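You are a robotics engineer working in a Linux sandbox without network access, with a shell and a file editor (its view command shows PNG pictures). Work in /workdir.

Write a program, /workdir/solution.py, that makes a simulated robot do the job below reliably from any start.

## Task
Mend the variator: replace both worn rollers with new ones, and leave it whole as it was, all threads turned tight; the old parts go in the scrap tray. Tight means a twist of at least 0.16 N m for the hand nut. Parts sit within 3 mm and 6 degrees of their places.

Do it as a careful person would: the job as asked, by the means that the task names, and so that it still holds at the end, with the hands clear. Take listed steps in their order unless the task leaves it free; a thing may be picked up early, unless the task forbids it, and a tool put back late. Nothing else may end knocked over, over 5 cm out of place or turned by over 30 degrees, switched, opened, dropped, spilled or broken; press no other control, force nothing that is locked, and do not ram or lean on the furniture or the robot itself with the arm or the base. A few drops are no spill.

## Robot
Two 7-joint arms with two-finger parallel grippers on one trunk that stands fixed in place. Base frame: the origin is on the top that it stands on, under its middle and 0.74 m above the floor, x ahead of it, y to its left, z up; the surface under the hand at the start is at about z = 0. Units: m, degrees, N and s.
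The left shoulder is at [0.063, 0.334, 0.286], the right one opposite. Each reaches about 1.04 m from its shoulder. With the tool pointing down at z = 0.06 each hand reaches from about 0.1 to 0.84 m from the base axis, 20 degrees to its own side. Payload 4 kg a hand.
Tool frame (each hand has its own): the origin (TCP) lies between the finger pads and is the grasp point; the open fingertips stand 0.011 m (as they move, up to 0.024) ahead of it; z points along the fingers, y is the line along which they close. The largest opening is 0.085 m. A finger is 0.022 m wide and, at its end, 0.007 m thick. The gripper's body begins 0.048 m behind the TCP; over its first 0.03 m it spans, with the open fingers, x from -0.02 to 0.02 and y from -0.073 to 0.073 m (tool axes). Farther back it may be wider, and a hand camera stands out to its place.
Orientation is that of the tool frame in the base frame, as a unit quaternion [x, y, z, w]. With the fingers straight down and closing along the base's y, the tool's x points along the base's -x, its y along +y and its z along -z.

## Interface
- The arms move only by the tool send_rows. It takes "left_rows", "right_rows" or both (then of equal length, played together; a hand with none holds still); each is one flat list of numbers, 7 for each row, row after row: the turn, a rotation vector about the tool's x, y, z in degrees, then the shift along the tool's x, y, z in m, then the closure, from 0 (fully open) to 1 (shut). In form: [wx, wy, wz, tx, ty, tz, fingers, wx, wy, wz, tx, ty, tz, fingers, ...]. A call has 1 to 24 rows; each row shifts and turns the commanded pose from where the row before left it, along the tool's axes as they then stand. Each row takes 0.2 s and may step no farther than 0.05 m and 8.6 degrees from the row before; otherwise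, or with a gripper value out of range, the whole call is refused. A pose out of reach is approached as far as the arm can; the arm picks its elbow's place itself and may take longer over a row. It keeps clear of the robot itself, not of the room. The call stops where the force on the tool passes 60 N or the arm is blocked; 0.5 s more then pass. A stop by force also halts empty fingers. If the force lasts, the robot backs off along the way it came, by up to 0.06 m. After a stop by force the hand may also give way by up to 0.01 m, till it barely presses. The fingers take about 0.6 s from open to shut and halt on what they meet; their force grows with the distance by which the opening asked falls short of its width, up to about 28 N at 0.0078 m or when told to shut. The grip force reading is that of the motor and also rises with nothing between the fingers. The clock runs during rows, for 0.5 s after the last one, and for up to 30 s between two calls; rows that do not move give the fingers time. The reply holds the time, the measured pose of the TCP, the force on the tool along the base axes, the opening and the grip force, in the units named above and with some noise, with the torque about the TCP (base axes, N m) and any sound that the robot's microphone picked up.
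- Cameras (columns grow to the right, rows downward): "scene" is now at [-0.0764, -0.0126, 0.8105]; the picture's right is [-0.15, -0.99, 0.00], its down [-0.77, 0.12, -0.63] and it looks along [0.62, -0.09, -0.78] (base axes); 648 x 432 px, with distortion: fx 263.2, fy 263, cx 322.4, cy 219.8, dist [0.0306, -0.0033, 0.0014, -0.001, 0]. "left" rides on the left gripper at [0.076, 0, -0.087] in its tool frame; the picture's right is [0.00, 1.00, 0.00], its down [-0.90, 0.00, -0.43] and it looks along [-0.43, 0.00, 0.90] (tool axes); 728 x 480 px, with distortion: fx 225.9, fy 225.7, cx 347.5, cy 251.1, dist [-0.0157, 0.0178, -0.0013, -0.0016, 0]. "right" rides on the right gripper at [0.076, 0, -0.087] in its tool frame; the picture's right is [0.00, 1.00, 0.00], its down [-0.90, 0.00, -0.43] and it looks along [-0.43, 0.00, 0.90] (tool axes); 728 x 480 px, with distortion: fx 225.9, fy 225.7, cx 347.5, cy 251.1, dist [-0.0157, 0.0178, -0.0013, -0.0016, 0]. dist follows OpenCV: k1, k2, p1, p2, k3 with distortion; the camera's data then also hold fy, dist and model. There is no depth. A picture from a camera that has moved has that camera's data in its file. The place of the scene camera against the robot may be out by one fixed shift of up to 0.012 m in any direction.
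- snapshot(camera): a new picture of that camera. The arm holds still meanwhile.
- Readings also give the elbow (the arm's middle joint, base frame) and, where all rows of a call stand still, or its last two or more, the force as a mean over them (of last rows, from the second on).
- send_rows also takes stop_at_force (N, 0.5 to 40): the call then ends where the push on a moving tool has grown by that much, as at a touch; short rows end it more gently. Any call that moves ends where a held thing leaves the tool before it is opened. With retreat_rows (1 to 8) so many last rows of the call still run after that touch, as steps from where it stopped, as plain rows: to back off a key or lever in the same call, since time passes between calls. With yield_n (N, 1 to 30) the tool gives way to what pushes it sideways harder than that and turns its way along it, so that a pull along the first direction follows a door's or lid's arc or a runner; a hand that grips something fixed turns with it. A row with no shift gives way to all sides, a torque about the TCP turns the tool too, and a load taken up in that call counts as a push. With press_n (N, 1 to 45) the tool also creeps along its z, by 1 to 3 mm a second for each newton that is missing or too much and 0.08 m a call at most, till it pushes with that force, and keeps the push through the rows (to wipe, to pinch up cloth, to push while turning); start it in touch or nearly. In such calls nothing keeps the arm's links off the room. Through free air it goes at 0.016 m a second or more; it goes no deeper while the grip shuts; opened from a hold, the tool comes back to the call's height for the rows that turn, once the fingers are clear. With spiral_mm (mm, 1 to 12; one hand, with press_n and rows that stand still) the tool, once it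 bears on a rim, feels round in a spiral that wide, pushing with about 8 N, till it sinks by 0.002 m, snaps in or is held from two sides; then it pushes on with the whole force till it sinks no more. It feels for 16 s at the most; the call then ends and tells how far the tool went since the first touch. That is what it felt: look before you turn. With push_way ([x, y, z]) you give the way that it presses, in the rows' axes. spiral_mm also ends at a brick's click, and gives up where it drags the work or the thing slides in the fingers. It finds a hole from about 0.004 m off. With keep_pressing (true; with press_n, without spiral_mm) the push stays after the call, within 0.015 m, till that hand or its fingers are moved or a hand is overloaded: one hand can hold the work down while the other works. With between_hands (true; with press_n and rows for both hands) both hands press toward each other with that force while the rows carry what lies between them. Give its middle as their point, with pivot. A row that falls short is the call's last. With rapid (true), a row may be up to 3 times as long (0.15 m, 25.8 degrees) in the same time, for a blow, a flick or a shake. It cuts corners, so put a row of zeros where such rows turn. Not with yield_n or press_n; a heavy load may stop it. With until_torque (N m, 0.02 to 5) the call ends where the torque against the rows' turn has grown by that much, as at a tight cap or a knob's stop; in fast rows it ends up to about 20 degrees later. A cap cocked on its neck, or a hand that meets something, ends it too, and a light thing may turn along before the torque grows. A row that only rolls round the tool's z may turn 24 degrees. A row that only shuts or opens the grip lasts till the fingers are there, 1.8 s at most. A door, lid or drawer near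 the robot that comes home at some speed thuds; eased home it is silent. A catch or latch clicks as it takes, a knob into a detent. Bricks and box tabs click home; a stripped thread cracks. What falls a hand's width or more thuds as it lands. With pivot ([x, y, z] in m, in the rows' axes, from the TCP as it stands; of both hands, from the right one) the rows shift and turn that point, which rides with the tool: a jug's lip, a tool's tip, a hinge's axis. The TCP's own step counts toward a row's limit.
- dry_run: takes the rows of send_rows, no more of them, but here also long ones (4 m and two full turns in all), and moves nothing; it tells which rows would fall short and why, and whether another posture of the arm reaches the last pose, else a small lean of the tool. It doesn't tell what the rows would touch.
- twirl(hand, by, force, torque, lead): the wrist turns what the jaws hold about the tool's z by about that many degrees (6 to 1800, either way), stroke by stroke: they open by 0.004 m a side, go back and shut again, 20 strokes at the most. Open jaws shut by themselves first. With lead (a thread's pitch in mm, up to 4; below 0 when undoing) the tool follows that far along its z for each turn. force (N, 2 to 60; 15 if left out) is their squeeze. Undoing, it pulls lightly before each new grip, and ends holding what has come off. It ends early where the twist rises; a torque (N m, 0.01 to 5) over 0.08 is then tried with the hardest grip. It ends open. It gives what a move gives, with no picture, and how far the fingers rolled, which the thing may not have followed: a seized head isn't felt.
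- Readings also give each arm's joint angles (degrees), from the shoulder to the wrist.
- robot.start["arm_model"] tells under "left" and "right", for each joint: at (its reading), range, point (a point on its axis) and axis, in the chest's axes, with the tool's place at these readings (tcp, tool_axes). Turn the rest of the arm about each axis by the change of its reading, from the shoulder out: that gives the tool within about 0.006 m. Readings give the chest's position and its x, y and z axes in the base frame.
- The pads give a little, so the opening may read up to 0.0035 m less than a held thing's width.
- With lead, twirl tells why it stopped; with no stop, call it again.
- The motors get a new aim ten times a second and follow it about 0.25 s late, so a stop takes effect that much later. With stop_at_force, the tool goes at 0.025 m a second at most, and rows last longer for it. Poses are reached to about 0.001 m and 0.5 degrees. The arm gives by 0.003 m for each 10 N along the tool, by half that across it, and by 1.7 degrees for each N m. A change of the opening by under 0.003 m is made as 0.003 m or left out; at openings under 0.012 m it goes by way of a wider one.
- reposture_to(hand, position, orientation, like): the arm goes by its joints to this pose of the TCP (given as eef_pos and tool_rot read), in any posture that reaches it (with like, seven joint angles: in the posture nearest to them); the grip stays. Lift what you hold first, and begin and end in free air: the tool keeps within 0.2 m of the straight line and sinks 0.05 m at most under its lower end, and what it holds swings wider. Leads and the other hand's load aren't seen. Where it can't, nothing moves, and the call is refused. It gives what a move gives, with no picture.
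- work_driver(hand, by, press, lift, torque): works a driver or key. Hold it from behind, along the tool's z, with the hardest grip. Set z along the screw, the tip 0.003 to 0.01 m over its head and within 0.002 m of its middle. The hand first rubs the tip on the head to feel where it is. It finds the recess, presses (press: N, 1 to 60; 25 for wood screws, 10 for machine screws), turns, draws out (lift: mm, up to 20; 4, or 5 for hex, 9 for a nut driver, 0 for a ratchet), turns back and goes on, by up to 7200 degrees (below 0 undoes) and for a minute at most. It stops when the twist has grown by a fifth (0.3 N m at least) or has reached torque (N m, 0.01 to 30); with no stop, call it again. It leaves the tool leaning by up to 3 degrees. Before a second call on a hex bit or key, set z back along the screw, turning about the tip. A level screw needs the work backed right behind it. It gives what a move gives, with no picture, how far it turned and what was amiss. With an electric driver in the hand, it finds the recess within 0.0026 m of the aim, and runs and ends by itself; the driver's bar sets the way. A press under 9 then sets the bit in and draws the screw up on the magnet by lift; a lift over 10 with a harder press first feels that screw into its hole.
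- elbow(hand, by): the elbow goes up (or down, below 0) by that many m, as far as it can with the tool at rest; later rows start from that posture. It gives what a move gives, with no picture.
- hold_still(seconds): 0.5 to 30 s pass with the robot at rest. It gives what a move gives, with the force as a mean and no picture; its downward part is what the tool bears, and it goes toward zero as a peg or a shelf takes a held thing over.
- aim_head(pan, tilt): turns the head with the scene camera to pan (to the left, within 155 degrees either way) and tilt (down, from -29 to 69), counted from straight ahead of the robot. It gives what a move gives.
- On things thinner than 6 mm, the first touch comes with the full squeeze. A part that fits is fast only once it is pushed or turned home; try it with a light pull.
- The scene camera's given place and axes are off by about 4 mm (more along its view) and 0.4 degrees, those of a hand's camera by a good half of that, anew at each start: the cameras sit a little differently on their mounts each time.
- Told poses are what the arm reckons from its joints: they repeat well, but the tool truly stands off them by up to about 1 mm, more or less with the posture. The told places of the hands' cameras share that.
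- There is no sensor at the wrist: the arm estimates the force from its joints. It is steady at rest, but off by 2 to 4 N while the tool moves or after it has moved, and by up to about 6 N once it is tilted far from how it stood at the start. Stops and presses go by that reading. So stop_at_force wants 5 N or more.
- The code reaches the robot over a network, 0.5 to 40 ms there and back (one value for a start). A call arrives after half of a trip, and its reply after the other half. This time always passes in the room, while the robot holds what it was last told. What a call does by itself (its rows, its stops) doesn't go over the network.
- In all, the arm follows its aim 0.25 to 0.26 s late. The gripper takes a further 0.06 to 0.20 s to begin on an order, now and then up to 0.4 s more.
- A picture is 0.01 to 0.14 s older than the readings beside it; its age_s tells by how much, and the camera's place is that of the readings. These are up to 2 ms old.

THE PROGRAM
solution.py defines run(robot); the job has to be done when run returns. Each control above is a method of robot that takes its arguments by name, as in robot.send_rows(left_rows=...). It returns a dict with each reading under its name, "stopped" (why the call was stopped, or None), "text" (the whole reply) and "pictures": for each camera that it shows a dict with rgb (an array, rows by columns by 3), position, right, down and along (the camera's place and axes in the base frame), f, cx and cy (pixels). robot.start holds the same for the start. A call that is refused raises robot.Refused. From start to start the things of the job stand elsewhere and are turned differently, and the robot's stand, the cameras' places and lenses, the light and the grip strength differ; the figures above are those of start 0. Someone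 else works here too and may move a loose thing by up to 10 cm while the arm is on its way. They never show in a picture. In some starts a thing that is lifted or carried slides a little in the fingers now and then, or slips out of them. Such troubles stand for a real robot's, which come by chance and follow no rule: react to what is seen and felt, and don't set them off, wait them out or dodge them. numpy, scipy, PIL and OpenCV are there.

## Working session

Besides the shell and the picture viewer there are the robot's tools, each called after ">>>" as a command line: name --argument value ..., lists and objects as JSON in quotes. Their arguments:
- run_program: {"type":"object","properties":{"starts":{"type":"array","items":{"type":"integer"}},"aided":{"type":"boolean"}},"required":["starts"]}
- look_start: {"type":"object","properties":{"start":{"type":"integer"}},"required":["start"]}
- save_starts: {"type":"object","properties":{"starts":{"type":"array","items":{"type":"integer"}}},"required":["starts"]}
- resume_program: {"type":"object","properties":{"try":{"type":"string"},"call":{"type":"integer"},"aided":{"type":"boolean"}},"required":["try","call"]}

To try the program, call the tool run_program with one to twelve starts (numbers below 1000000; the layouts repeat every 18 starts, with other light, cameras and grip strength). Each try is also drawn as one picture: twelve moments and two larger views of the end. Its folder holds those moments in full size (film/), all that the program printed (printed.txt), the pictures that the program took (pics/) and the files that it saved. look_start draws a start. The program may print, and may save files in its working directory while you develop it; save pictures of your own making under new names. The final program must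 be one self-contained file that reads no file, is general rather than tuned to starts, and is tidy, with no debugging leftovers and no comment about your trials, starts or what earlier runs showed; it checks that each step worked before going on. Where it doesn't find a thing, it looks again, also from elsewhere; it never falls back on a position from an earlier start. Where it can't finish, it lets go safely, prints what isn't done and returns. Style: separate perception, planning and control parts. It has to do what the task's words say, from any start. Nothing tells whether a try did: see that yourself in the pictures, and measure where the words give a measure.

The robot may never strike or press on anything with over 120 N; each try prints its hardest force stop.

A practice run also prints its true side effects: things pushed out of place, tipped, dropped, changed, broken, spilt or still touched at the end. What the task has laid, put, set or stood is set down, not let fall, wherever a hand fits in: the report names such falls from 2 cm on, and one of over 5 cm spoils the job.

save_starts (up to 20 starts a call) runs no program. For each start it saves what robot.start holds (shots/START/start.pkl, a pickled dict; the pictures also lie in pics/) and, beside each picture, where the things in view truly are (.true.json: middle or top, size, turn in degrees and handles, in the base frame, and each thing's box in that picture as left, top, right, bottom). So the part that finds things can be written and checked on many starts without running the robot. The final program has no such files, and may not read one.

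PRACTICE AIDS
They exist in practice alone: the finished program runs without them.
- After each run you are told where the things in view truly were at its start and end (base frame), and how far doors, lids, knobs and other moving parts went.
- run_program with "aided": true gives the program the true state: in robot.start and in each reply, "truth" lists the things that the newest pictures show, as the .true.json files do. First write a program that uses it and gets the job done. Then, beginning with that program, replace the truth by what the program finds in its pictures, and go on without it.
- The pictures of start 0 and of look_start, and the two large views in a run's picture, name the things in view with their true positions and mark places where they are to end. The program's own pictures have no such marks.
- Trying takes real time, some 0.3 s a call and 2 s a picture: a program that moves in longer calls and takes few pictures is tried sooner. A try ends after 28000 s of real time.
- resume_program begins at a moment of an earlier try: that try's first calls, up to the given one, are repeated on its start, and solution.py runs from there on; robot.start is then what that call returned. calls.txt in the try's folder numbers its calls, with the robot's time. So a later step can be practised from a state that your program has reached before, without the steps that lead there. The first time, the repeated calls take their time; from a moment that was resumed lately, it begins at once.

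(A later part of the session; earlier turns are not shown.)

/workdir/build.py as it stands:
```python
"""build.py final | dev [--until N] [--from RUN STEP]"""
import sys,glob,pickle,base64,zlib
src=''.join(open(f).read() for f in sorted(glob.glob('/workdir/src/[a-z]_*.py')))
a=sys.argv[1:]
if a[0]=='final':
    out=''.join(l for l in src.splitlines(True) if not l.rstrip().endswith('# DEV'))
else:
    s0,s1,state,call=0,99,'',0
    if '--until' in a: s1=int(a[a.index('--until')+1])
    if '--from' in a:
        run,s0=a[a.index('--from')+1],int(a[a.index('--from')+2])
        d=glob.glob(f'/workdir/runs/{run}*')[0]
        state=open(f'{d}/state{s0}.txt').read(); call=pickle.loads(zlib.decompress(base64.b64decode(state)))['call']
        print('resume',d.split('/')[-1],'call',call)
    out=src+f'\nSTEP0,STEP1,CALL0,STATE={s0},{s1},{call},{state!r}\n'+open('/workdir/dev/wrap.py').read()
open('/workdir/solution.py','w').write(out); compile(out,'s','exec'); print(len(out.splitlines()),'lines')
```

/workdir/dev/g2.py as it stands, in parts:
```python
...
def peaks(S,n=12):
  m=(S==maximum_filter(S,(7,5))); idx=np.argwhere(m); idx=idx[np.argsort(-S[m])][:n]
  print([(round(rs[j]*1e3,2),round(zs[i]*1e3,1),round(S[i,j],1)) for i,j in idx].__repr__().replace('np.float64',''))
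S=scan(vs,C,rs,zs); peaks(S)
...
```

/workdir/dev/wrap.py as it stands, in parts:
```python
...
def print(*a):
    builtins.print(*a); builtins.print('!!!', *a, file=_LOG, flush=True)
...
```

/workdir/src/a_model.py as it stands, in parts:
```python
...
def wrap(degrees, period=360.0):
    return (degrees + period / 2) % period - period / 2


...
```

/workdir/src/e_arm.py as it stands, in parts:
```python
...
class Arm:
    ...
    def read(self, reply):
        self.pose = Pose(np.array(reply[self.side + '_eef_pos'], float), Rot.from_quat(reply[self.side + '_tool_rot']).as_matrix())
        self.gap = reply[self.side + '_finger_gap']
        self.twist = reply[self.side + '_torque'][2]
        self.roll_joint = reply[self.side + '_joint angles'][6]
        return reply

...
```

>>> run_program --starts '[0,1]' --aided true

```text
start 0: the program crashed; ended at 7 s after 3 calls; force stops 0; side effects: none; picture: runs/011_start0/film.png
truly, at the start (base frame, m): fan pulley middle [0.52, -0.23, 0.053], turned 0.0 degrees; sliding pulley middle [0.52, -0.23, 0.089], turned 0.0 degrees; variator roller middle [0.691, -0.253, 0.02], turned 44.0 degrees; variator roller middle [0.614, -0.189, 0.02], turned -89.0 degrees; dust cover middle [0.52, -0.23, 0.116], turned 0.0 degrees; clamp washer middle [0.52, -0.23, 0.14], turned 0.0 degrees; hand nut middle [0.52, -0.23, 0.152], turned 0.0 degrees; scrap top [0.79, -0.08, 0.013], turned 0.0 degrees; variator leaflet middle [0.563, 0.157, 0.133], turned -9.0 degrees; variator board middle [0.52, -0.155, 0.011], turned 0.0 degrees; variator stand middle [0.52, -0.23, 0.082], turned 0.0 degrees
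truly, at the end (base frame, m): fan pulley middle [0.52, -0.23, 0.053], turned 0.0 degrees; sliding pulley middle [0.52, -0.23, 0.089], turned 0.0 degrees; variator roller middle [0.691, -0.253, 0.02], turned 44.0 degrees; variator roller middle [0.614, -0.189, 0.02], turned -89.0 degrees; dust cover middle [0.52, -0.23, 0.116], turned 0.0 degrees; clamp washer middle [0.52, -0.23, 0.14], turned 0.0 degrees; hand nut middle [0.52, -0.23, 0.152], turned 0.0 degrees; scrap top [0.79, -0.08, 0.013], turned 0.0 degrees; variator stand middle [0.52, -0.23, 0.082], turned 0.0 degrees; variator board middle [0.52, -0.155, 0.011], turned 0.0 degrees; variator leaflet middle [0.563, 0.157, 0.133], turned -9.0 degrees; scrap tray middle [0.79, -0.08, 0.024], turned 0.0 degrees
Traceback (most recent call last):
  File "solution.py", line 1881, in run
    try: _run(spy)
         ~~~~^^^^^
  File "solution.py", line 1795, in run
    step()
    ~~~~^^
  File "solution.py", line 1230, in survey
    views = [self.look()]
             ~~~~~~~~~^^
  File "solution.py", line 1167, in look
    picture = self.arm.read(self.robot.snapshot(camera='right'))['pictures']['right']
                            ~~~~~~~~~~~~~~~~~~~^^^^^^^^^^^^^^^^
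  File "solution.py", line 1838, in call
    R = Rot.from_quat(rep['right_tool_rot']).as_matrix(); j = rep['right_joint angles']
                      ~~~^^^^^^^^^^^^^^^^^^
KeyError: 'right_tool_rot'

start 1: the program crashed; ended at 14 s after 3 calls; force stops 0; side effects: none; picture: runs/011_start1/film.png
truly, at the start (base frame, m): fan pulley middle [0.52, -0.23, 0.053], turned 0.0 degrees; sliding pulley middle [0.52, -0.23, 0.089], turned 0.0 degrees; variator roller middle [0.444, -0.349, 0.009], turned -33.0 degrees; variator roller middle [0.698, -0.306, 0.021], turned -115.0 degrees; dust cover middle [0.52, -0.23, 0.116], turned 0.0 degrees; clamp washer middle [0.52, -0.23, 0.14], turned 0.0 degrees; hand nut middle [0.52, -0.23, 0.152], turned 0.0 degrees; scrap top [0.79, -0.08, 0.013], turned 0.0 degrees; variator leaflet middle [0.607, 0.155, 0.133], turned 1.0 degrees; variator board middle [0.52, -0.155, 0.011], turned 0.0 degrees; variator stand middle [0.52, -0.23, 0.082], turned 0.0 degrees
truly, at the end (base frame, m): fan pulley middle [0.52, -0.23, 0.053], turned 0.0 degrees; sliding pulley middle [0.52, -0.23, 0.089], turned 0.0 degrees; variator roller middle [0.444, -0.349, 0.009], turned -33.0 degrees; variator roller middle [0.698, -0.306, 0.021], turned -115.0 degrees; dust cover middle [0.52, -0.23, 0.116], turned 0.0 degrees; clamp washer middle [0.52, -0.23, 0.14], turned 0.0 degrees; hand nut middle [0.52, -0.23, 0.152], turned 0.0 degrees; scrap top [0.79, -0.08, 0.013], turned 0.0 degrees; variator stand middle [0.52, -0.23, 0.082], turned 0.0 degrees; variator board middle [0.52, -0.155, 0.011], turned 0.0 degrees; variator leaflet middle [0.607, 0.155, 0.133], turned 1.0 degrees; scrap tray middle [0.79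, -0.08, 0.024], turned 0.0 degrees
Traceback (most recent call last):
  File "solution.py", line 1881, in run
    try: _run(spy)
         ~~~~^^^^^
  File "solution.py", line 1795, in run
    step()
    ~~~~^^
  File "solution.py", line 1230, in survey
    views = [self.look()]
             ~~~~~~~~~^^
  File "solution.py", line 1167, in look
    picture = self.arm.read(self.robot.snapshot(camera='right'))['pictures']['right']
                            ~~~~~~~~~~~~~~~~~~~^^^^^^^^^^^^^^^^
  File "solution.py", line 1838, in call
    R = Rot.from_quat(rep['right_tool_rot']).as_matrix(); j = rep['right_joint angles']
                      ~~~^^^^^^^^^^^^^^^^^^
KeyError: 'right_tool_rot'
```

```bash
cd /workdir && wc -l src/* && python - <<'E'
s=open('src/f_job.py').read()
s=s.replace("picture = self.arm.read(self.robot.snapshot(camera='right'))['pictures']['right']","picture = self.robot.snapshot(camera='right')['pictures']['right']")
open('src/f_job.py','w').write(s)
s=open('dev/wrap.py').read()
s=s.replace("""            R = Rot.from_quat(rep['right_tool_rot']).as_matrix(); j = rep['right_joint angles']
            builtins.print(f"{s.n} {rep['clock']""","""            if name != 'snapshot': R = Rot.from_quat(rep['right_tool_rot']).as_matrix(); j = rep['right_joint angles']
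            if name == 'snapshot': builtins.print(f'{s.n} snap', f'cpu{cpu:.1f}' if cpu > 0.4 else '', file=_LOG)
            else: builtins.print(f"{s.n} {rep['clock']""")
open('dev/wrap.py','w').write(s)
E
python build.py dev
```

```text
  196 src/a_model.py
  218 src/b_view.py
  251 src/c_find.py
  312 src/d_plan.py
  147 src/e_arm.py
  677 src/f_job.py
 1801 total
1885 lines
```

>>> run_program --starts '[0,1]' --aided true

```text
start 0: the program crashed; ended at 8 s after 3 calls; force stops 0; side effects: none; picture: runs/012_start0/film.png
truly, at the start (base frame, m): fan pulley middle [0.52, -0.23, 0.053], turned 0.0 degrees; sliding pulley middle [0.52, -0.23, 0.089], turned 0.0 degrees; variator roller middle [0.691, -0.253, 0.02], turned 44.0 degrees; variator roller middle [0.614, -0.189, 0.02], turned -89.0 degrees; dust cover middle [0.52, -0.23, 0.116], turned 0.0 degrees; clamp washer middle [0.52, -0.23, 0.14], turned 0.0 degrees; hand nut middle [0.52, -0.23, 0.152], turned 0.0 degrees; scrap top [0.79, -0.08, 0.013], turned 0.0 degrees; variator leaflet middle [0.563, 0.157, 0.133], turned -9.0 degrees; variator board middle [0.52, -0.155, 0.011], turned 0.0 degrees; variator stand middle [0.52, -0.23, 0.082], turned 0.0 degrees
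truly, at the end (base frame, m): fan pulley middle [0.52, -0.23, 0.053], turned 0.0 degrees; sliding pulley middle [0.52, -0.23, 0.089], turned 0.0 degrees; variator roller middle [0.691, -0.253, 0.02], turned 44.0 degrees; variator roller middle [0.614, -0.189, 0.02], turned -89.0 degrees; dust cover middle [0.52, -0.23, 0.116], turned 0.0 degrees; clamp washer middle [0.52, -0.23, 0.14], turned 0.0 degrees; hand nut middle [0.52, -0.23, 0.152], turned 0.0 degrees; scrap top [0.79, -0.08, 0.013], turned 0.0 degrees; variator stand middle [0.52, -0.23, 0.082], turned 0.0 degrees; variator board middle [0.52, -0.155, 0.011], turned 0.0 degrees; variator leaflet middle [0.563, 0.157, 0.133], turned -9.0 degrees; scrap tray middle [0.79, -0.08, 0.024], turned 0.0 degrees
Traceback (most recent call last):
  File "solution.py", line 1882, in run
    try: _run(spy)
         ~~~~^^^^^
  File "solution.py", line 1795, in run
    step()
    ~~~~^^
  File "solution.py", line 1230, in survey
    views = [self.look()]
             ~~~~~~~~~^^
  File "solution.py", line 1167, in look
    picture = self.robot.snapshot(camera='right')['pictures']['right']
              ~~~~~~~~~~~~~~~~~~~^^^^^^^^^^^^^^^^
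  File "solution.py", line 1845, in call
    line = f"{x['name']} {np.round(np.array(x['centre'])*1000).astype(int).tolist()} yaw {x['yaw']} tilt {x['tilt']}"
                                            ~^^^^^^^^^^
KeyError: 'centre'

start 1: the program crashed; ended at 14 s after 3 calls; force stops 0; side effects: none; picture: runs/012_start1/film.png
truly, at the start (base frame, m): fan pulley middle [0.52, -0.23, 0.053], turned 0.0 degrees; sliding pulley middle [0.52, -0.23, 0.089], turned 0.0 degrees; variator roller middle [0.444, -0.349, 0.009], turned -33.0 degrees; variator roller middle [0.698, -0.306, 0.021], turned -115.0 degrees; dust cover middle [0.52, -0.23, 0.116], turned 0.0 degrees; clamp washer middle [0.52, -0.23, 0.14], turned 0.0 degrees; hand nut middle [0.52, -0.23, 0.152], turned 0.0 degrees; scrap top [0.79, -0.08, 0.013], turned 0.0 degrees; variator leaflet middle [0.607, 0.155, 0.133], turned 1.0 degrees; variator board middle [0.52, -0.155, 0.011], turned 0.0 degrees; variator stand middle [0.52, -0.23, 0.082], turned 0.0 degrees
truly, at the end (base frame, m): fan pulley middle [0.52, -0.23, 0.053], turned 0.0 degrees; sliding pulley middle [0.52, -0.23, 0.089], turned 0.0 degrees; variator roller middle [0.444, -0.349, 0.009], turned -33.0 degrees; variator roller middle [0.698, -0.306, 0.021], turned -115.0 degrees; dust cover middle [0.52, -0.23, 0.116], turned 0.0 degrees; clamp washer middle [0.52, -0.23, 0.14], turned 0.0 degrees; hand nut middle [0.52, -0.23, 0.152], turned 0.0 degrees; scrap top [0.79, -0.08, 0.013], turned 0.0 degrees; variator stand middle [0.52, -0.23, 0.082], turned 0.0 degrees; variator board middle [0.52, -0.155, 0.011], turned 0.0 degrees; variator leaflet middle [0.607, 0.155, 0.133], turned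 1.0 degrees; scrap tray middle [0.79, -0.08, 0.024], turned 0.0 degrees
Traceback (most recent call last):
  File "solution.py", line 1882, in run
    try: _run(spy)
         ~~~~^^^^^
  File "solution.py", line 1795, in run
    step()
    ~~~~^^
  File "solution.py", line 1230, in survey
    views = [self.look()]
             ~~~~~~~~~^^
  File "solution.py", line 1167, in look
    picture = self.robot.snapshot(camera='right')['pictures']['right']
              ~~~~~~~~~~~~~~~~~~~^^^^^^^^^^^^^^^^
  File "solution.py", line 1845, in call
    line = f"{x['name']} {np.round(np.array(x['centre'])*1000).astype(int).tolist()} yaw {x['yaw']} tilt {x['tilt']}"
                                            ~^^^^^^^^^^
KeyError: 'centre'
```

```bash
cd /workdir && sed -i "s/np.array(x\['centre'\])/np.array(x.get('centre', x.get('top', [0,0,0])))/; s/{x\['yaw'\]} tilt {x\['tilt'\]}/{x.get('yaw')} tilt {x.get('tilt')}/" dev/wrap.py && python build.py dev
```

```text
1885 lines
```

>>> run_program --starts '[0]' --aided true

```text
start 0: the program ran to its end; ended at 195 s after 97 calls; force stops 0; side effects: va worn was dropped, not set down; picture: runs/013_start0/film.png
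truly, at the start (base frame, m): fan pulley middle [0.52, -0.23, 0.053], turned 0.0 degrees; sliding pulley middle [0.52, -0.23, 0.089], turned 0.0 degrees; variator roller middle [0.691, -0.253, 0.02], turned 44.0 degrees; variator roller middle [0.614, -0.189, 0.02], turned -89.0 degrees; dust cover middle [0.52, -0.23, 0.116], turned 0.0 degrees; clamp washer middle [0.52, -0.23, 0.14], turned 0.0 degrees; hand nut middle [0.52, -0.23, 0.152], turned 0.0 degrees; scrap top [0.79, -0.08, 0.013], turned 0.0 degrees; variator leaflet middle [0.563, 0.157, 0.133], turned -9.0 degrees; variator board middle [0.52, -0.155, 0.011], turned 0.0 degrees; variator stand middle [0.52, -0.23, 0.082], turned 0.0 degrees
truly, at the end (base frame, m): fan pulley middle [0.52, -0.23, 0.053], turned 0.0 degrees; pulley boss middle [0.52, -0.23, 0.088], turned 0.0 degrees; sliding pulley middle [0.52, -0.23, 0.089], turned 0.0 degrees; variator roller middle [0.559, -0.23, 0.093], turned 0.0 degrees; variator roller middle [0.69, -0.252, 0.02], turned 44.0 degrees; variator roller middle [0.501, -0.198, 0.093], turned 120.0 degrees; variator roller middle [0.482, -0.23, 0.093], turned -180.0 degrees; variator roller middle [0.614, -0.189, 0.02], turned -89.0 degrees; variator roller middle [0.539, -0.264, 0.093], turned -60.0 degrees; ramp plate middle [0.38, -0.132, 0.021], turned 0.0 degrees; dust cover middle [0.37, -0.312, 0.029], turned 0.0 degrees; clamp washer middle [0.589, -0.094, 0.012], turned 0.0 degrees; hand nut middle [0.5, -0.102, 0.018], turned -4.0 degrees; worn roller middle [0.107, -0.364, 0.009], turned 159.0 degrees; worn roller middle [0.501, -0.262, 0.093], turned -120.0 degrees; scrap top [0.79, -0.08, 0.013], turned 0.0 degrees
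Could not put the worn rollers in the scrap tray: the scrap tray was not found. Not done: put the worn rollers in the scrap tray; fit the new rollers; put the ramp plate on; put the dust cover on; put the washer on; screw the hand nut tight; check the whole.
```

```bash
cd /workdir; cut -c1-210 runs/013_start0/log.txt | sed 's/np.float64//g' | head -150
```

```text
=== step 0 find the variator (after call 0)
1 2.1 send 5  [345.2, -303.5, 366.2] y0.0 g85.1 F[0.1, -0.1, 0.0] Tz0.01 j63,135 cpu0.4 
2 7.0 repo   [515.7, -224.7, 330.0] y-90.0 g85.1 F[-1.2, 0.7, 0.4] Tz0.14 j-1,77  
3 snap 
4 9.8 send 11  [552.2, -274.8, 279.9] y-170.1 g85.1 F[-0.8, -0.4, 3.8] Tz0.38 j15,10  
5 snap 
6 12.6 send 11  [482.5, -224.7, 231.3] y-250.3 g85.1 F[1.0, 1.0, 2.4] Tz0.17 j31,-72  
7 snap 
8 15.4 send 11  [521.5, -225.2, 209.9] y33.4 g85.1 F[0.2, -1.5, 1.6] Tz0.15 j49,-136  
9 snap 
    calibration [[-2.4, 2.9, 4.7, -1.2, -3.4, 5.0] [519.1, -229.1]]
    board <[451.1, -179.1, 0.0] ax[0.0, 0.0] sp90.0> [230.0, 432.0] [-1000.0, 0.0, 0.0] 1112 tray <[785.2, -81.2, 8.9] ax[0.0, -0.0] sp-0.3> [<[612.4, -188.7, 20.4] ax[-57.2, -2.5] sp-0.0> <[689.2, -252.1, 20.4
=== step 1 undo the hand nut (after call 9)
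10 17.2 send 2  [518.7, -229.2, 209.9] y32.5 g47.1 F[-0.3, -1.2, 0.9] Tz0.24 j49,-136 cpu0.9 
11 snap 
    variator <[519.1, -229.1, 95.9] ax[-0.0, -0.0] sp-0.0> [519.1, -229.1]
    is_on hand nut <[519.1, -229.0, 143.5] ax[0.0, -0.3] sp0.0> 0.9221 1.0
12 18.0 send 1  [519.2, -229.6, 189.7] y32.5 g47.1 F[0.3, 1.0, 2.1] Tz0.18 j48,-135  
13 19.6 send 5 stop_=6.0 [519.2, -228.9, 167.1] y32.0 g47.1 F[1.4, 0.7, 1.9] Tz0.16 j48,-134  
14 25.3 send 24  [519.7, -230.1, 169.4] y-7.5 g35.5 F[1.8, -3.3, -2.2] Tz0.3 j-44,135  
15 31.6 send 24  [519.5, -229.2, 169.4] y32.2 g47.1 F[-2.1, -2.1, 0.6] Tz0.26 j44,-136  
16 37.4 send 24  [519.8, -230.0, 171.3] y-7.7 g35.5 F[1.4, -3.0, -2.4] Tz0.09 j-44,135  
17 43.8 send 24  [518.6, -228.8, 171.8] y32.0 g47.7 F[0.4, -2.2, 0.3] Tz-0.02 j43,-137  
18 44.5 send 1  [518.8, -229.0, 172.6] y32.3 g47.7 F[0.7, -2.2, 0.2] Tz0.11 j43,-137  
19 50.4 send 24  [519.8, -229.9, 174.4] y-7.6 g35.9 F[-1.2, -2.8, 0.0] Tz0.16 j-44,136  
20 56.2 send 24  [519.3, -228.6, 174.0] y32.2 g46.7 F[0.7, -1.4, 1.4] Tz0.17 j47,-135  
21 56.9 send 1  [519.3, -228.7, 174.1] y32.5 g46.4 F[0.7, -1.6, 1.5] Tz0.19 j46,-135  
22 62.9 send 24  [519.8, -230.1, 175.6] y-7.3 g35.5 F[3.3, -3.9, -3.2] Tz0.06 j-44,136  
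23 69.2 send 24  [519.4, -228.9, 175.8] y32.0 g47.7 F[0.2, -0.3, 2.9] Tz0.28 j47,-136  
24 69.9 send 1  [519.6, -228.9, 175.8] y32.3 g47.7 F[0.1, -0.3, 2.8] Tz0.26 j47,-135  
25 76.8 send 24  [519.4, -229.9, 176.6] y-7.9 g35.2 F[0.5, 0.6, -0.6] Tz0.24 j-48,134  
26 83.0 send 24  [519.1, -229.7, 178.2] y32.3 g47.1 F[-0.4, -1.5, 2.6] Tz0.12 j46,-135  
27 84.5 send 1  [519.3, -229.6, 177.4] y32.5 g47.1 F[-1.3, -2.2, 3.0] Tz0.2 j46,-135  
28 90.5 send 24  [519.4, -229.9, 179.2] y-7.8 g35.5 F[0.6, -0.2, -0.9] Tz0.2 j-48,134  
29 91.8 send 4 stop_=6.0 [519.4, -229.9, 179.2] y-7.9 g35.5 F[0.4, -0.3, -1.8] Tz0.2 j-48,134  stopped in row 4 (right hand): the force on the tool changed by as muc
30 92.6 send 1  [519.4, -229.8, 179.1] y-7.6 g35.5 F[1.3, -2.3, 0.7] Tz0.21 j-48,134  
31 98.4 send 24  [518.7, -229.3, 178.2] y32.2 g46.7 F[0.4, -1.5, 0.7] Tz0.23 j48,-135  
32 104.2 send 24  [519.1, -229.3, 180.1] y-7.5 g35.9 F[-0.4, -2.4, -0.3] Tz0.13 j-47,134  
33 105.7 send 5 stop_=6.0 [519.1, -229.0, 184.1] y-7.5 g35.9 F[-0.3, -0.2, -0.6] Tz0.34 j-48,135  
34 106.4 send 1  [518.6, -228.7, 192.3] y-7.5 g35.9 F[-0.4, -0.6, -0.9] Tz0.1 j-48,135  
    park hand nut T<[499.1, -101.1, 33.5] y-90.0 l0.0>
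35 110.2 send 16  [498.5, -100.7, 53.0] y-89.7 g35.9 F[-0.8, -1.7, 1.3] Tz0.25 j-21,45  
36 112.0 send 5 stop_=6.0 [499.5, -101.5, 34.9] y-90.2 g35.9 F[1.2, -0.5, 1.5] Tz0.08 j-20,44  stopped in row 5 (right hand): the force on the tool changed by as muc
37 112.9 send 1  [499.5, -101.5, 34.7] y-90.2 g50.0 F[1.1, -0.7, 1.0] Tz0.09 j-20,44  
38 113.8 send 2  [500.0, -101.6, 65.3] y-90.2 g50.0 F[-1.8, 1.0, 0.0] Tz0.28 j-22,45  
=== step 2 take the washer off (after call 38)
39 115.9 send 8  [518.8, -229.1, 205.0] y-90.0 g46.7 F[-0.3, -0.9, 1.4] Tz-0.01 j-26,65  
40 snap 
      T variator roller [690, -252, 20] yaw 44.0 tilt 11
      T hand nut [500, -102, 18] yaw -4.0 tilt 0
    variator <[519.2, -228.5, 96.0] ax[0.0, 0.0] sp-0.0> [519.4, -228.4]
    is_on washer <[519.5, -228.4, 137.1] ax[-0.1, 0.2] sp0.0> 0.9195 1.0
41 117.2 send 3  [519.2, -228.7, 178.0] y-90.0 g46.7 F[-0.9, -0.9, 1.6] Tz0.23 j-26,64  
42 118.6 send 4 stop_=6.0 [519.3, -228.4, 160.4] y-90.0 g46.7 F[0.3, 0.1, 3.3] Tz0.11 j-25,64  
43 120.0 send 1  [519.3, -228.4, 160.2] y-90.0 g34.0 F[0.2, 0.0, 3.2] Tz0.14 j-25,64  
44 121.3 send 4  [519.1, -228.6, 190.5] y-90.0 g34.0 F[-0.9, -0.1, -1.9] Tz0.11 j-26,65  
    park washer T<[589.1, -91.1, 32.5] y-90.0 l0.0>
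45 124.0 send 11  [588.5, -91.5, 51.8] y-90.0 g34.0 F[-3.5, -0.7, 0.6] Tz0.1 j-21,52  
46 125.5 send 5 stop_=6.0 [589.4, -91.8, 32.7] y-90.0 g34.0 F[-0.9, -1.0, 4.3] Tz0.25 j-20,52  
47 127.1 send 1  [589.3, -91.9, 32.6] y-90.0 g48.1 F[0.5, -0.4, 0.3] Tz0.24 j-20,52  
48 128.2 send 3  [589.1, -91.0, 61.0] y-90.0 g48.1 F[-0.8, 0.1, -0.4] Tz0.09 j-21,52  
=== step 3 take the dust cover off (after call 48)
49 130.5 send 9  [519.8, -228.6, 205.8] y-89.8 g42.0 F[1.1, 0.5, 1.5] Tz0.22 j-26,66  
50 snap 
      T clamp washer [589, -94, 12] yaw 0.0 tilt 0
    variator <[519.4, -228.7, 96.0] ax[0.0, 0.0] sp-0.0> [519.5, -228.4]
    is_on dust cover <[519.4, -228.8, 95.8] ax[0.2, 0.4] sp-0.0> 0.9496 1.0
51 131.8 send 3  [519.9, -229.0, 167.6] y-89.8 g42.0 F[-0.9, -1.8, 1.3] Tz0.17 j-25,64  
52 133.1 send 4 stop_=6.0 [519.7, -228.3, 149.7] y-89.8 g42.0 F[0.5, -0.3, 1.0] Tz0.19 j-24,64  
53 134.8 send 1  [519.4, -228.6, 150.0] y-90.3 g27.9 F[-0.3, 0.8, 1.2] Tz0.14 j-24,63  
54 136.9 send 8  [520.0, -228.7, 220.6] y-90.3 g27.9 F[1.2, 0.1, -2.6] Tz0.07 j-26,66  
    park dust cover T<[369.1, -311.1, 63.0] y-90.0 l0.0>
55 139.6 send 11  [369.5, -311.2, 83.0] y-89.8 g27.9 F[-1.6, -0.6, -1.6] Tz0.27 j-20,68  
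56 141.1 send 5 stop_=6.0 [369.4, -311.1, 63.1] y-89.8 g27.9 F[-1.2, 0.1, 1.0] Tz0.13 j-18,66  
57 142.2 send 1  [369.6, -311.0, 62.0] y-89.8 g42.4 F[-0.1, -0.5, 1.1] Tz0.14 j-17,66  
58 143.3 send 3  [369.2, -310.8, 92.2] y-89.8 g42.4 F[-0.6, 0.1, -0.1] Tz0.04 j-21,69  
=== step 4 take the ramp plate off (after call 58)
59 145.7 send 9  [519.9, -229.0, 204.4] y-90.3 g42.4 F[-0.6, 0.4, 1.8] Tz0.2 j-26,65  
60 snap 
      T ramp plate [520, -230, 112] yaw 0.0 tilt 0
      T dust cover [370, -312, 29] yaw 0.0 tilt 0
    variator <[519.3, -228.6, 65.9] ax[0.0, 0.0] sp-0.0> [519.5, -228.4]
61 146.9 send 3  [519.6, -228.1, 154.5] y-89.8 g42.4 F[-1.1, -0.3, 2.5] Tz0.09 j-24,64  
62 148.2 send 4 stop_=6.0 [519.5, -228.8, 136.4] y-89.8 g42.4 F[0.1, -0.4, 2.9] Tz0.36 j-24,63  
63 149.1 send 1  [519.5, -229.0, 136.2] y-89.8 g30.0 F[0.1, -0.3, 2.7] Tz0.29 j-24,63  
64 151.2 send 7  [519.5, -228.5, 203.7] y-89.8 g30.0 F[-2.4, 0.2, -1.8] Tz0.05 j-26,66  
    park ramp plate T<[379.1, -131.1, 45.5] y-90.0 l0.0>
65 153.9 send 11  [379.4, -130.6, 65.2] y-89.8 g30.0 F[-1.4, -1.5, -1.6] Tz0.21 j-22,37  
66 155.8 send 5 stop_=6.0 [379.7, -131.4, 45.3] y-89.9 g30.0 F[-0.8, -1.4, -1.5] Tz0.02 j-20,35  stopped in row 5 (right hand): the force on the tool changed by as muc
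67 156.9 send 1  [379.7, -131.4, 45.3] y-89.9 g44.5 F[-0.7, -1.2, 1.4] Tz0.01 j-20,35  
68 158.0 send 3  [379.3, -131.0, 75.2] y-90.0 g44.5 F[0.9, -1.1, -0.4] Tz0.2 j-22,37  
=== step 5 put the worn rollers in the scrap tray (after call 68)
69 160.7 send 10  [519.2, -305.5, 202.5] y-90.3 g44.5 F[-0.8, 2.8, 2.2] Tz0.22 j-25,75  
70 snap 
      T pulley boss [520, -230, 88] yaw 0.0 tilt 0
      T variator roller [559, -230, 93] yaw 0.0 tilt 6
      T variator roller [501, -198, 93] yaw 120.0 tilt 3
      T variator roller [482, -230, 93] yaw 180.0 tilt 4
      T variator roller [539, -264, 93] yaw -60.0 tilt 7
      T ramp plate [380, -132, 21] yaw 0.0 tilt 0
      T worn roller [539, -198, 93] yaw 60.0 tilt 3
      T worn roller [501, -262, 93] yaw -120.0 tilt 3
    variator <[519.5, -228.5, 65.7] ax[-0.0, 0.0] sp0.0> [519.7, -228.3]
    channels [519.5, -228.5] -0.25 29.75 [new roller worn roller new roller new roller worn roller new roller]
71 162.6 send 6  [539.2, -195.3, 154.4] y-120.4 g31.5 F[-1.7, 0.9, 0.7] Tz-0.01 j-17,35  
72 163.4 send 1  [538.2, -195.2, 131.2] y-120.4 g31.5 F[-1.2, 0.8, 0.8] Tz0.06 j-16,34  
73 164.5 send 3 stop_=6.0 [538.8, -195.8, 119.2] y-119.9 g31.5 F[-2.7, 1.2, 1.9] Tz0.16 j-16,34  
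74 165.4 send 1  [538.9, -195.9, 120.4] y-120.0 g18.1 F[-2.3, 0.6, 0.8] Tz0.0 j-16,34  
75 166.3 send 2  [538.7, -195.6, 150.3] y-119.9 g18.1 F[-0.1, -0.7, 1.1] Tz0.29 j-17,35  
76 170.8 send 19  [802.3, -81.1, 125.0] y-180.3 g18.1 F[1.5, -0.4, 1.4] Tz0.23 j3,-21  
77 snap 
      T worn roller [808, -81, 99] yaw 0.0 tilt 18
    hold worn roller <[0.4, -0.0, 27.4] ax[0.3, -57.3] sp-150.0> -> <[-0.5, -0.0, 24.8] ax[0.3, -57.3] sp-150.5>
    tray None []
78 173.2 send 9  [628.0, -135.7, 273.6] y-161.1 g18.1 F[0.3, -1.5, 0.4] Tz-0.02 j-4,-1  
79 snap 
      T worn roller [627, -136, 247] yaw 19.0 tilt 3
    tray None []
80 174.7 send 4  [552.1, -112.6, 273.6] y-161.2 g18.1 F[-0.4, 0.6, 1.5] Tz0.2 j-5,-7  
81 snap 
      T variator roller [482, -230, 93] yaw -180.0 tilt 4
      T worn roller [551, -113, 247] yaw 19.0 tilt 3
    tray None []
82 176.7 send 7  [379.9, -112.3, 273.2] y-161.2 g18.1 F[1.4, -0.1, 0.4] Tz0.0 j-8,-17  
83 snap 
      T worn roller [379, -113, 246] yaw 19.0 tilt 3
    tray None []
84 180.0 send 13  [553.3, -409.9, 271.9] y-160.7 g18.1 F[0.0, 1.5, 0.7] Tz0.04 j3,30  
85 snap 
      T worn roller [552, -411, 245] yaw 19.0 tilt 3
    tray None []
86 182.1 send 7  [379.8, -409.8, 272.6] y-161.1 g18.1 F[-0.7, -0.9, -0.4] Tz0.26 j3,34  
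87 snap 
      T worn roller [379, -410, 246] yaw 19.0 tilt 3
    tray None []
88 185.5 send 14  [140.7, -111.4, 273.8] y-161.1 g18.1 F[0.2, -1.4, 1.1] Tz0.11 j-47,-36  
89 snap 
      T worn roller [140, -112, 247] yaw 19.0 tilt 3
    tray None []
90 188.5 send 11  [140.5, -411.0, 272.8] y-161.1 g18.1 F[-1.5, 0.8, 0.2] Tz0.2 j24,26  
91 snap 
      T worn roller [139, -412, 246] yaw 19.0 tilt 3
    tray None []
92 189.7 send 2  [142.0, -411.1, 294.0] y-161.1 g18.1 F[-1.9, 0.2, -0.5] Tz-0.04 j23,26  
93 191.2 send 5 stop_=6.0 [141.8, -411.2, 271.0] y-161.1 g18.1 F[-1.1, -0.4, 1.6] Tz0.19 j24,26  
94 192.1 send 1  [141.8, -411.2, 271.0] y-161.1 g36.9 F[-1.0, -0.4, 1.9] Tz0.18 j24,26   heard: thud
95 193.0 send 2  [142.1, -411.1, 301.2] y-161.1 g36.9 F[-0.7, -0.3, 0.4] Tz0.2 j22,26  
96 193.9 send 1  [142.1, -411.1, 301.2] y-161.1 g48.8 F[-0.8, -0.3, 0.1] Tz0.2 j22,26  
97 194.7 send 1  [142.1, -411.1, 301.2] y-161.1 g48.8 F[-0.7, -0.3, 0.1] Tz0.18 j22,26  
!!! Could not put the worn rollers in the scrap tray: the scrap tray was not found. Not done: put the worn rollers in the scrap tray; fit the new rollers; put the ramp plate on; put the dust cover on; put the w
```

View /workdir/runs/013_start0/film.png

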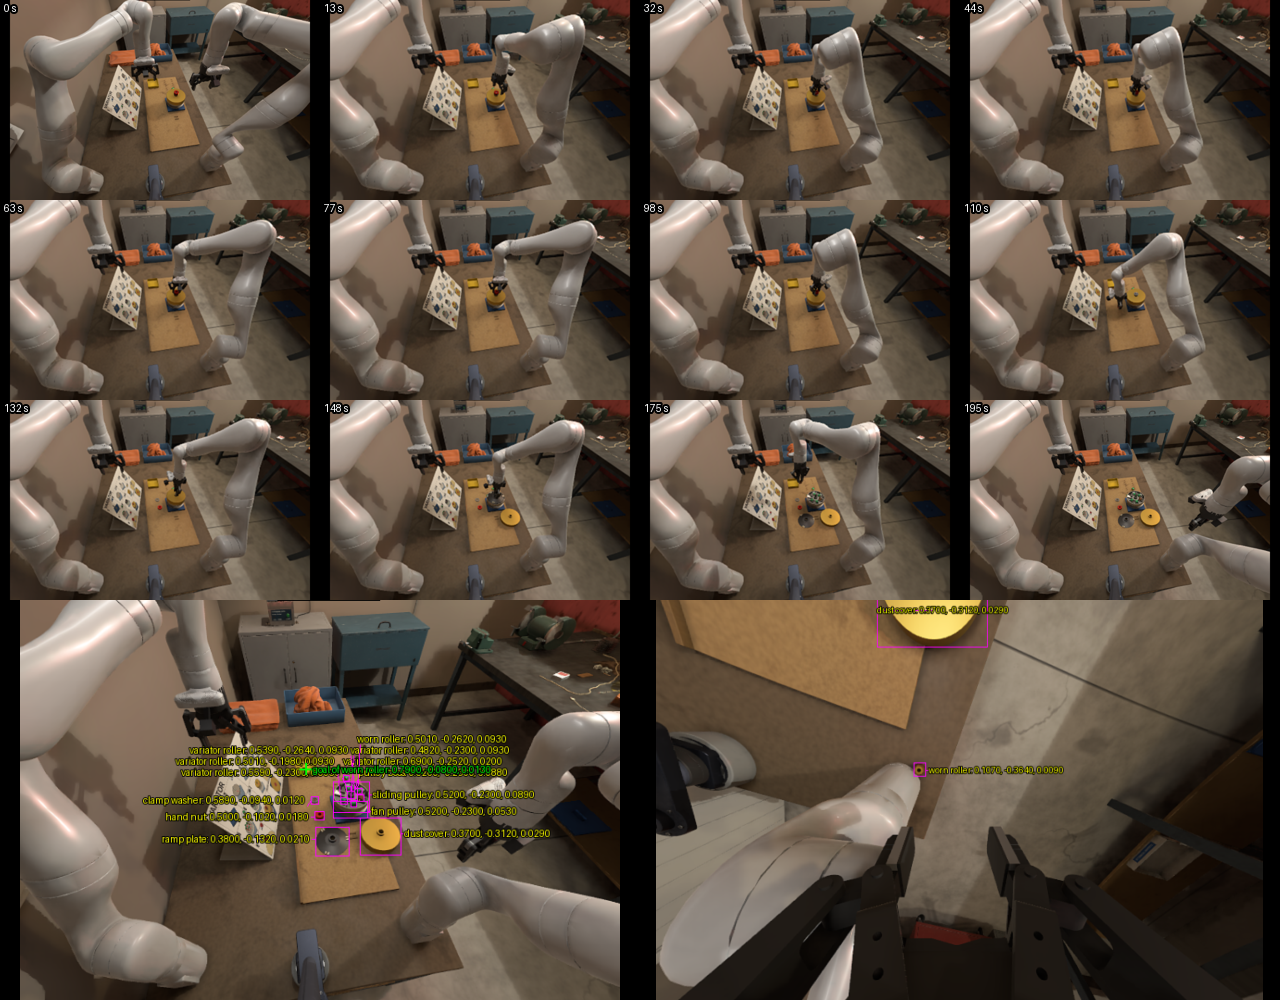

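```bash
cd /workdir; ls; ls src dev; wc -l src/*; cat src/a_model.py
```

```text
build.py
dev
last.sh
m_left0.png
m_left1.png
m_right0.png
m_right1.png
m_scene0.png
m_scene1.png
mont.py
pics
runs
shots
solution.py
src
start0
v.png
v1.png
v2.png
dev:
cal0.npy
e1.py
e2.py
e3.py
e4.py
e5.py
e6.py
e7.py
e8.py
g1.py
g2.py
g3.py
geo.py
kin.py
lib0.py
lib1.py
m2.py
t1.py
wrap.py

src:
a_model.py
b_view.py
c_find.py
d_plan.py
e_arm.py
f_job.py
  196 src/a_model.py
  218 src/b_view.py
  251 src/c_find.py
  312 src/d_plan.py
  147 src/e_arm.py
  677 src/f_job.py
 1801 total
"""Mend the variator: take it apart, swap the worn rollers for new ones, and build it up again.

The right hand does the work and sees with its own camera. The file has five parts: what the
hand and the parts look like, perception, planning, control, and the job itself.
Units are metres and degrees, in the robot's base frame unless stated otherwise.
"""
import itertools
import math
from dataclasses import dataclass

import cv2
import numpy as np
from scipy.optimize import least_squares
from scipy.spatial.transform import Rotation as Rot

# ======================================================================================
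# Models of the hand and of the parts
# ======================================================================================

UP = np.array([0.0, 0.0, 1.0])
FULL_GAP = 0.0851
CAMERA_AHEAD = 0.076        # the hand camera's place along the tool's x ...
CAMERA_ABOVE = 0.087        # ... and behind the TCP
BOARD_Z = 0.009


class Failure(Exception):
    """A step of the job could not be done."""


def at(xy, z):
    return np.array([xy[0], xy[1], z], float)


def heading(degrees):
    return np.array([math.cos(math.radians(degrees)), math.sin(math.radians(degrees)), 0.0])


def bearing(vector):
    return math.degrees(math.atan2(vector[1], vector[0]))


def wrap(degrees, period=360.0):
    return (degrees + period / 2) % period - period / 2


def apart(a, b):
    """Distance as seen from above."""
    return math.hypot(a[0] - b[0], a[1] - b[1])


def turn(axis, degrees):
    return Rot.from_euler(axis, degrees, degrees=True).as_matrix()


@dataclass
class Pose:
    """Place and axes of a body."""
    p: np.ndarray
    R: np.ndarray

    def __call__(self, points):
        return np.asarray(points) @ self.R.T + self.p

    def __mul__(self, other):
        return Pose(self(other.p), self.R @ other.R)

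    def inverse(self):
        return Pose(-self.R.T @ self.p, self.R.T)

    @property
    def axis(self):
        return self.R[:, 2]

    @property
    def spin(self):
        return bearing(self.R[:, 0])

    @property
    def tilt(self):
        """Angle between the body's axis and the vertical, either way up."""
        return math.degrees(math.acos(min(1.0, abs(self.R[2, 2]))))


def upright(p, spin=0.0):
    return Pose(np.array(p, float), turn('z', spin))


def lying(p, axis_bearing):
    return Pose(np.array(p, float), turn('z', axis_bearing) @ turn('y', 90))


def tool_axes(yaw, lean=0.0):
    """Fingers down; the camera on the side that bears yaw + 180; a lean above 0 lifts the camera."""
    return turn('z', yaw) @ turn('y', 180 + lean)


@dataclass
class Tool:
    """A pose of the TCP. The yaw is not wrapped: it follows the wrist joint."""
    p: np.ndarray
    yaw: float
    lean: float = 0.0

    @property
    def pose(self):
        return Pose(self.p, tool_axes(self.yaw, self.lean))

    def raised(self, by):
        return Tool(self.p + by * UP, self.yaw, self.lean)

    def at_height(self, z):
        return Tool(at(self.p, z), self.yaw, self.lean)

    def toward(self, other, share):
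        return Tool(self.p + share * (other.p - self.p), self.yaw + share * (other.yaw - self.yaw),
                    self.lean + share * (other.lean - self.lean))


def tip_reach(gap):
    """How far the fingertips stand ahead of the TCP."""
    return 0.024 - 0.013 * (gap / FULL_GAP) ** 2.4


def hand_blocks(gap):
    """The fingers and the palm, each as two rectangles (x0, x1, y0, y1, z) in the tool frame."""
    tip, half = tip_reach(gap), gap / 2
    finger = [(0.011, half, half + 0.007, tip), (0.011, half, half + 0.008, tip - 0.022),
              (0.013, half, half + 0.020, tip - 0.038), (0.019, half + 0.001, half + 0.029, tip - 0.050),
              (0.020, 0.008, 0.062 + 0.13 * gap, -0.070)]
    blocks = []
    for side in (1, -1):
        sections = [(-x, x, side * y0, side * y1, z) for x, y0, y1, z in finger]
        blocks += list(zip(sections, sections[1:]))
    return blocks + [((-0.020, 0.020, -0.035, 0.035, -0.051), (-0.038, 0.038, -0.045, 0.045, -0.085))]


ARM_BLOCKS = [((-0.047, 0.047, -0.047, 0.047, -0.085), (-0.047, 0.047, -0.047, 0.047, -0.35)),
              ((0.045, 0.100, -0.048, 0.048, -0.078), (0.045, 0.100, -0.048, 0.048, -0.16))]


def corners(*rectangles):
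    return np.array([(x, y, z) for x0, x1, y0, y1, z in rectangles for x in (x0, x1) for y in (y0, y1)])


def revolve(*rings, count=48):
    """Points on circles (radius, height) about the z axis."""
    a = np.linspace(0, 2 * math.pi, count, endpoint=False)
    return np.vstack([np.c_[r * np.cos(a), r * np.sin(a), np.full(count, z)] for r, z in rings])


@dataclass(eq=False)
class Part:
    """A round part. Its origin is the middle of its underside; that of a roller is its very middle."""
    name: str
    colour: str
    rings: list             # (radius, height) of the circles that make its outline; the last is the upper rim
    marks: list             # further circles that show as edges
    height: float           # of its top over the origin
    width: float = 0.0      # where the fingers take it
    grip: float = 0.0       # height of the TCP over the origin then
    seat: float = 0.0       # height of the origin in the whole variator

    def __post_init__(self):
        self.radius, self.rim = self.rings[-1]
        self.outline = revolve(*self.rings, count=96 if self.radius > 0.03 else 32)
        self.shapes = [(self.outline, self.colour)] + [(revolve(mark), '') for mark in self.marks]


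NUT = Part('hand nut', 'red', [(0.0179, 0.002), (0.0178, 0.0175)], [(0.0176, 0.0179), (0.0063, 0.0175)],
           0.018, width=0.036, grip=0.0245, seat=0.143)
WASHER = Part('washer', 'steel', [(0.0168, 0.0057)], [(0.0098, 0.0058)], 0.006, width=0.034, grip=0.0235, seat=0.137)
COVER = Part('dust cover', 'yellow', [(0.072, 0.0), (0.072, 0.030)], [], 0.041, width=0.028, grip=0.054, seat=0.096)
PLATE = Part('ramp plate', 'black', [(0.0621, 0.0019)], [], 0.0245, width=0.030, grip=0.0365, seat=0.100)
PULLEY = Part('sliding pulley', '', [(0.0697, 0.0363)], [(0.067, 0.0365), (0.0257, 0.0295)], 0.046, seat=0.066)
SPINDLE = Part('spindle', '', [(0.005, 0.0155)], [(0.0083, 0.0003)], 0.015, seat=0.140)
NEW_ROLLER = Part('new roller', 'green', [(0.0114, -0.009), (0.0114, 0.009)], [], 0.0115, width=0.018)
WORN_ROLLER = Part('worn roller', 'brown', [(0.011, -0.009), (0.011, 0.009)], [], 0.0115, width=0.018)
ROLLERS = (NEW_ROLLER, WORN_ROLLER)

SPINDLE_TOP = SPINDLE.seat + SPINDLE.height
THREAD_PITCH = 0.002
STAND_HALF = 0.070
STAND_TOP = 0.022
CHANNELS = 6
ROLLER_CIRCLE = 0.0385      # the rollers' distance from the spindle ...
ROLLER_Z = 0.093            # ... and their height in the pulley
WALL_Z = 0.094              # top of the channels' walls ...
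WALL_SIDE = 0.0115          # ... and their distance from a channel's middle
SHOE_CIRCLE = 0.056         # the ramp plate's guide shoes, in its own frame
SHOE_Z = 0.012
TRAY_HALF = np.array([0.055, 0.050])
TRAY_FLOOR = 0.004          # over what the tray stands on
TRAY_RIM = 0.030
TRAY = Part('scrap tray', 'tray', [(0.075, TRAY_RIM)], [], TRAY_RIM)
TRAY.shapes = [(corners(*[(-TRAY_HALF[0], TRAY_HALF[0], -TRAY_HALF[1], TRAY_HALF[1], z) for z in (0, TRAY_RIM)]), 'tray')]
```

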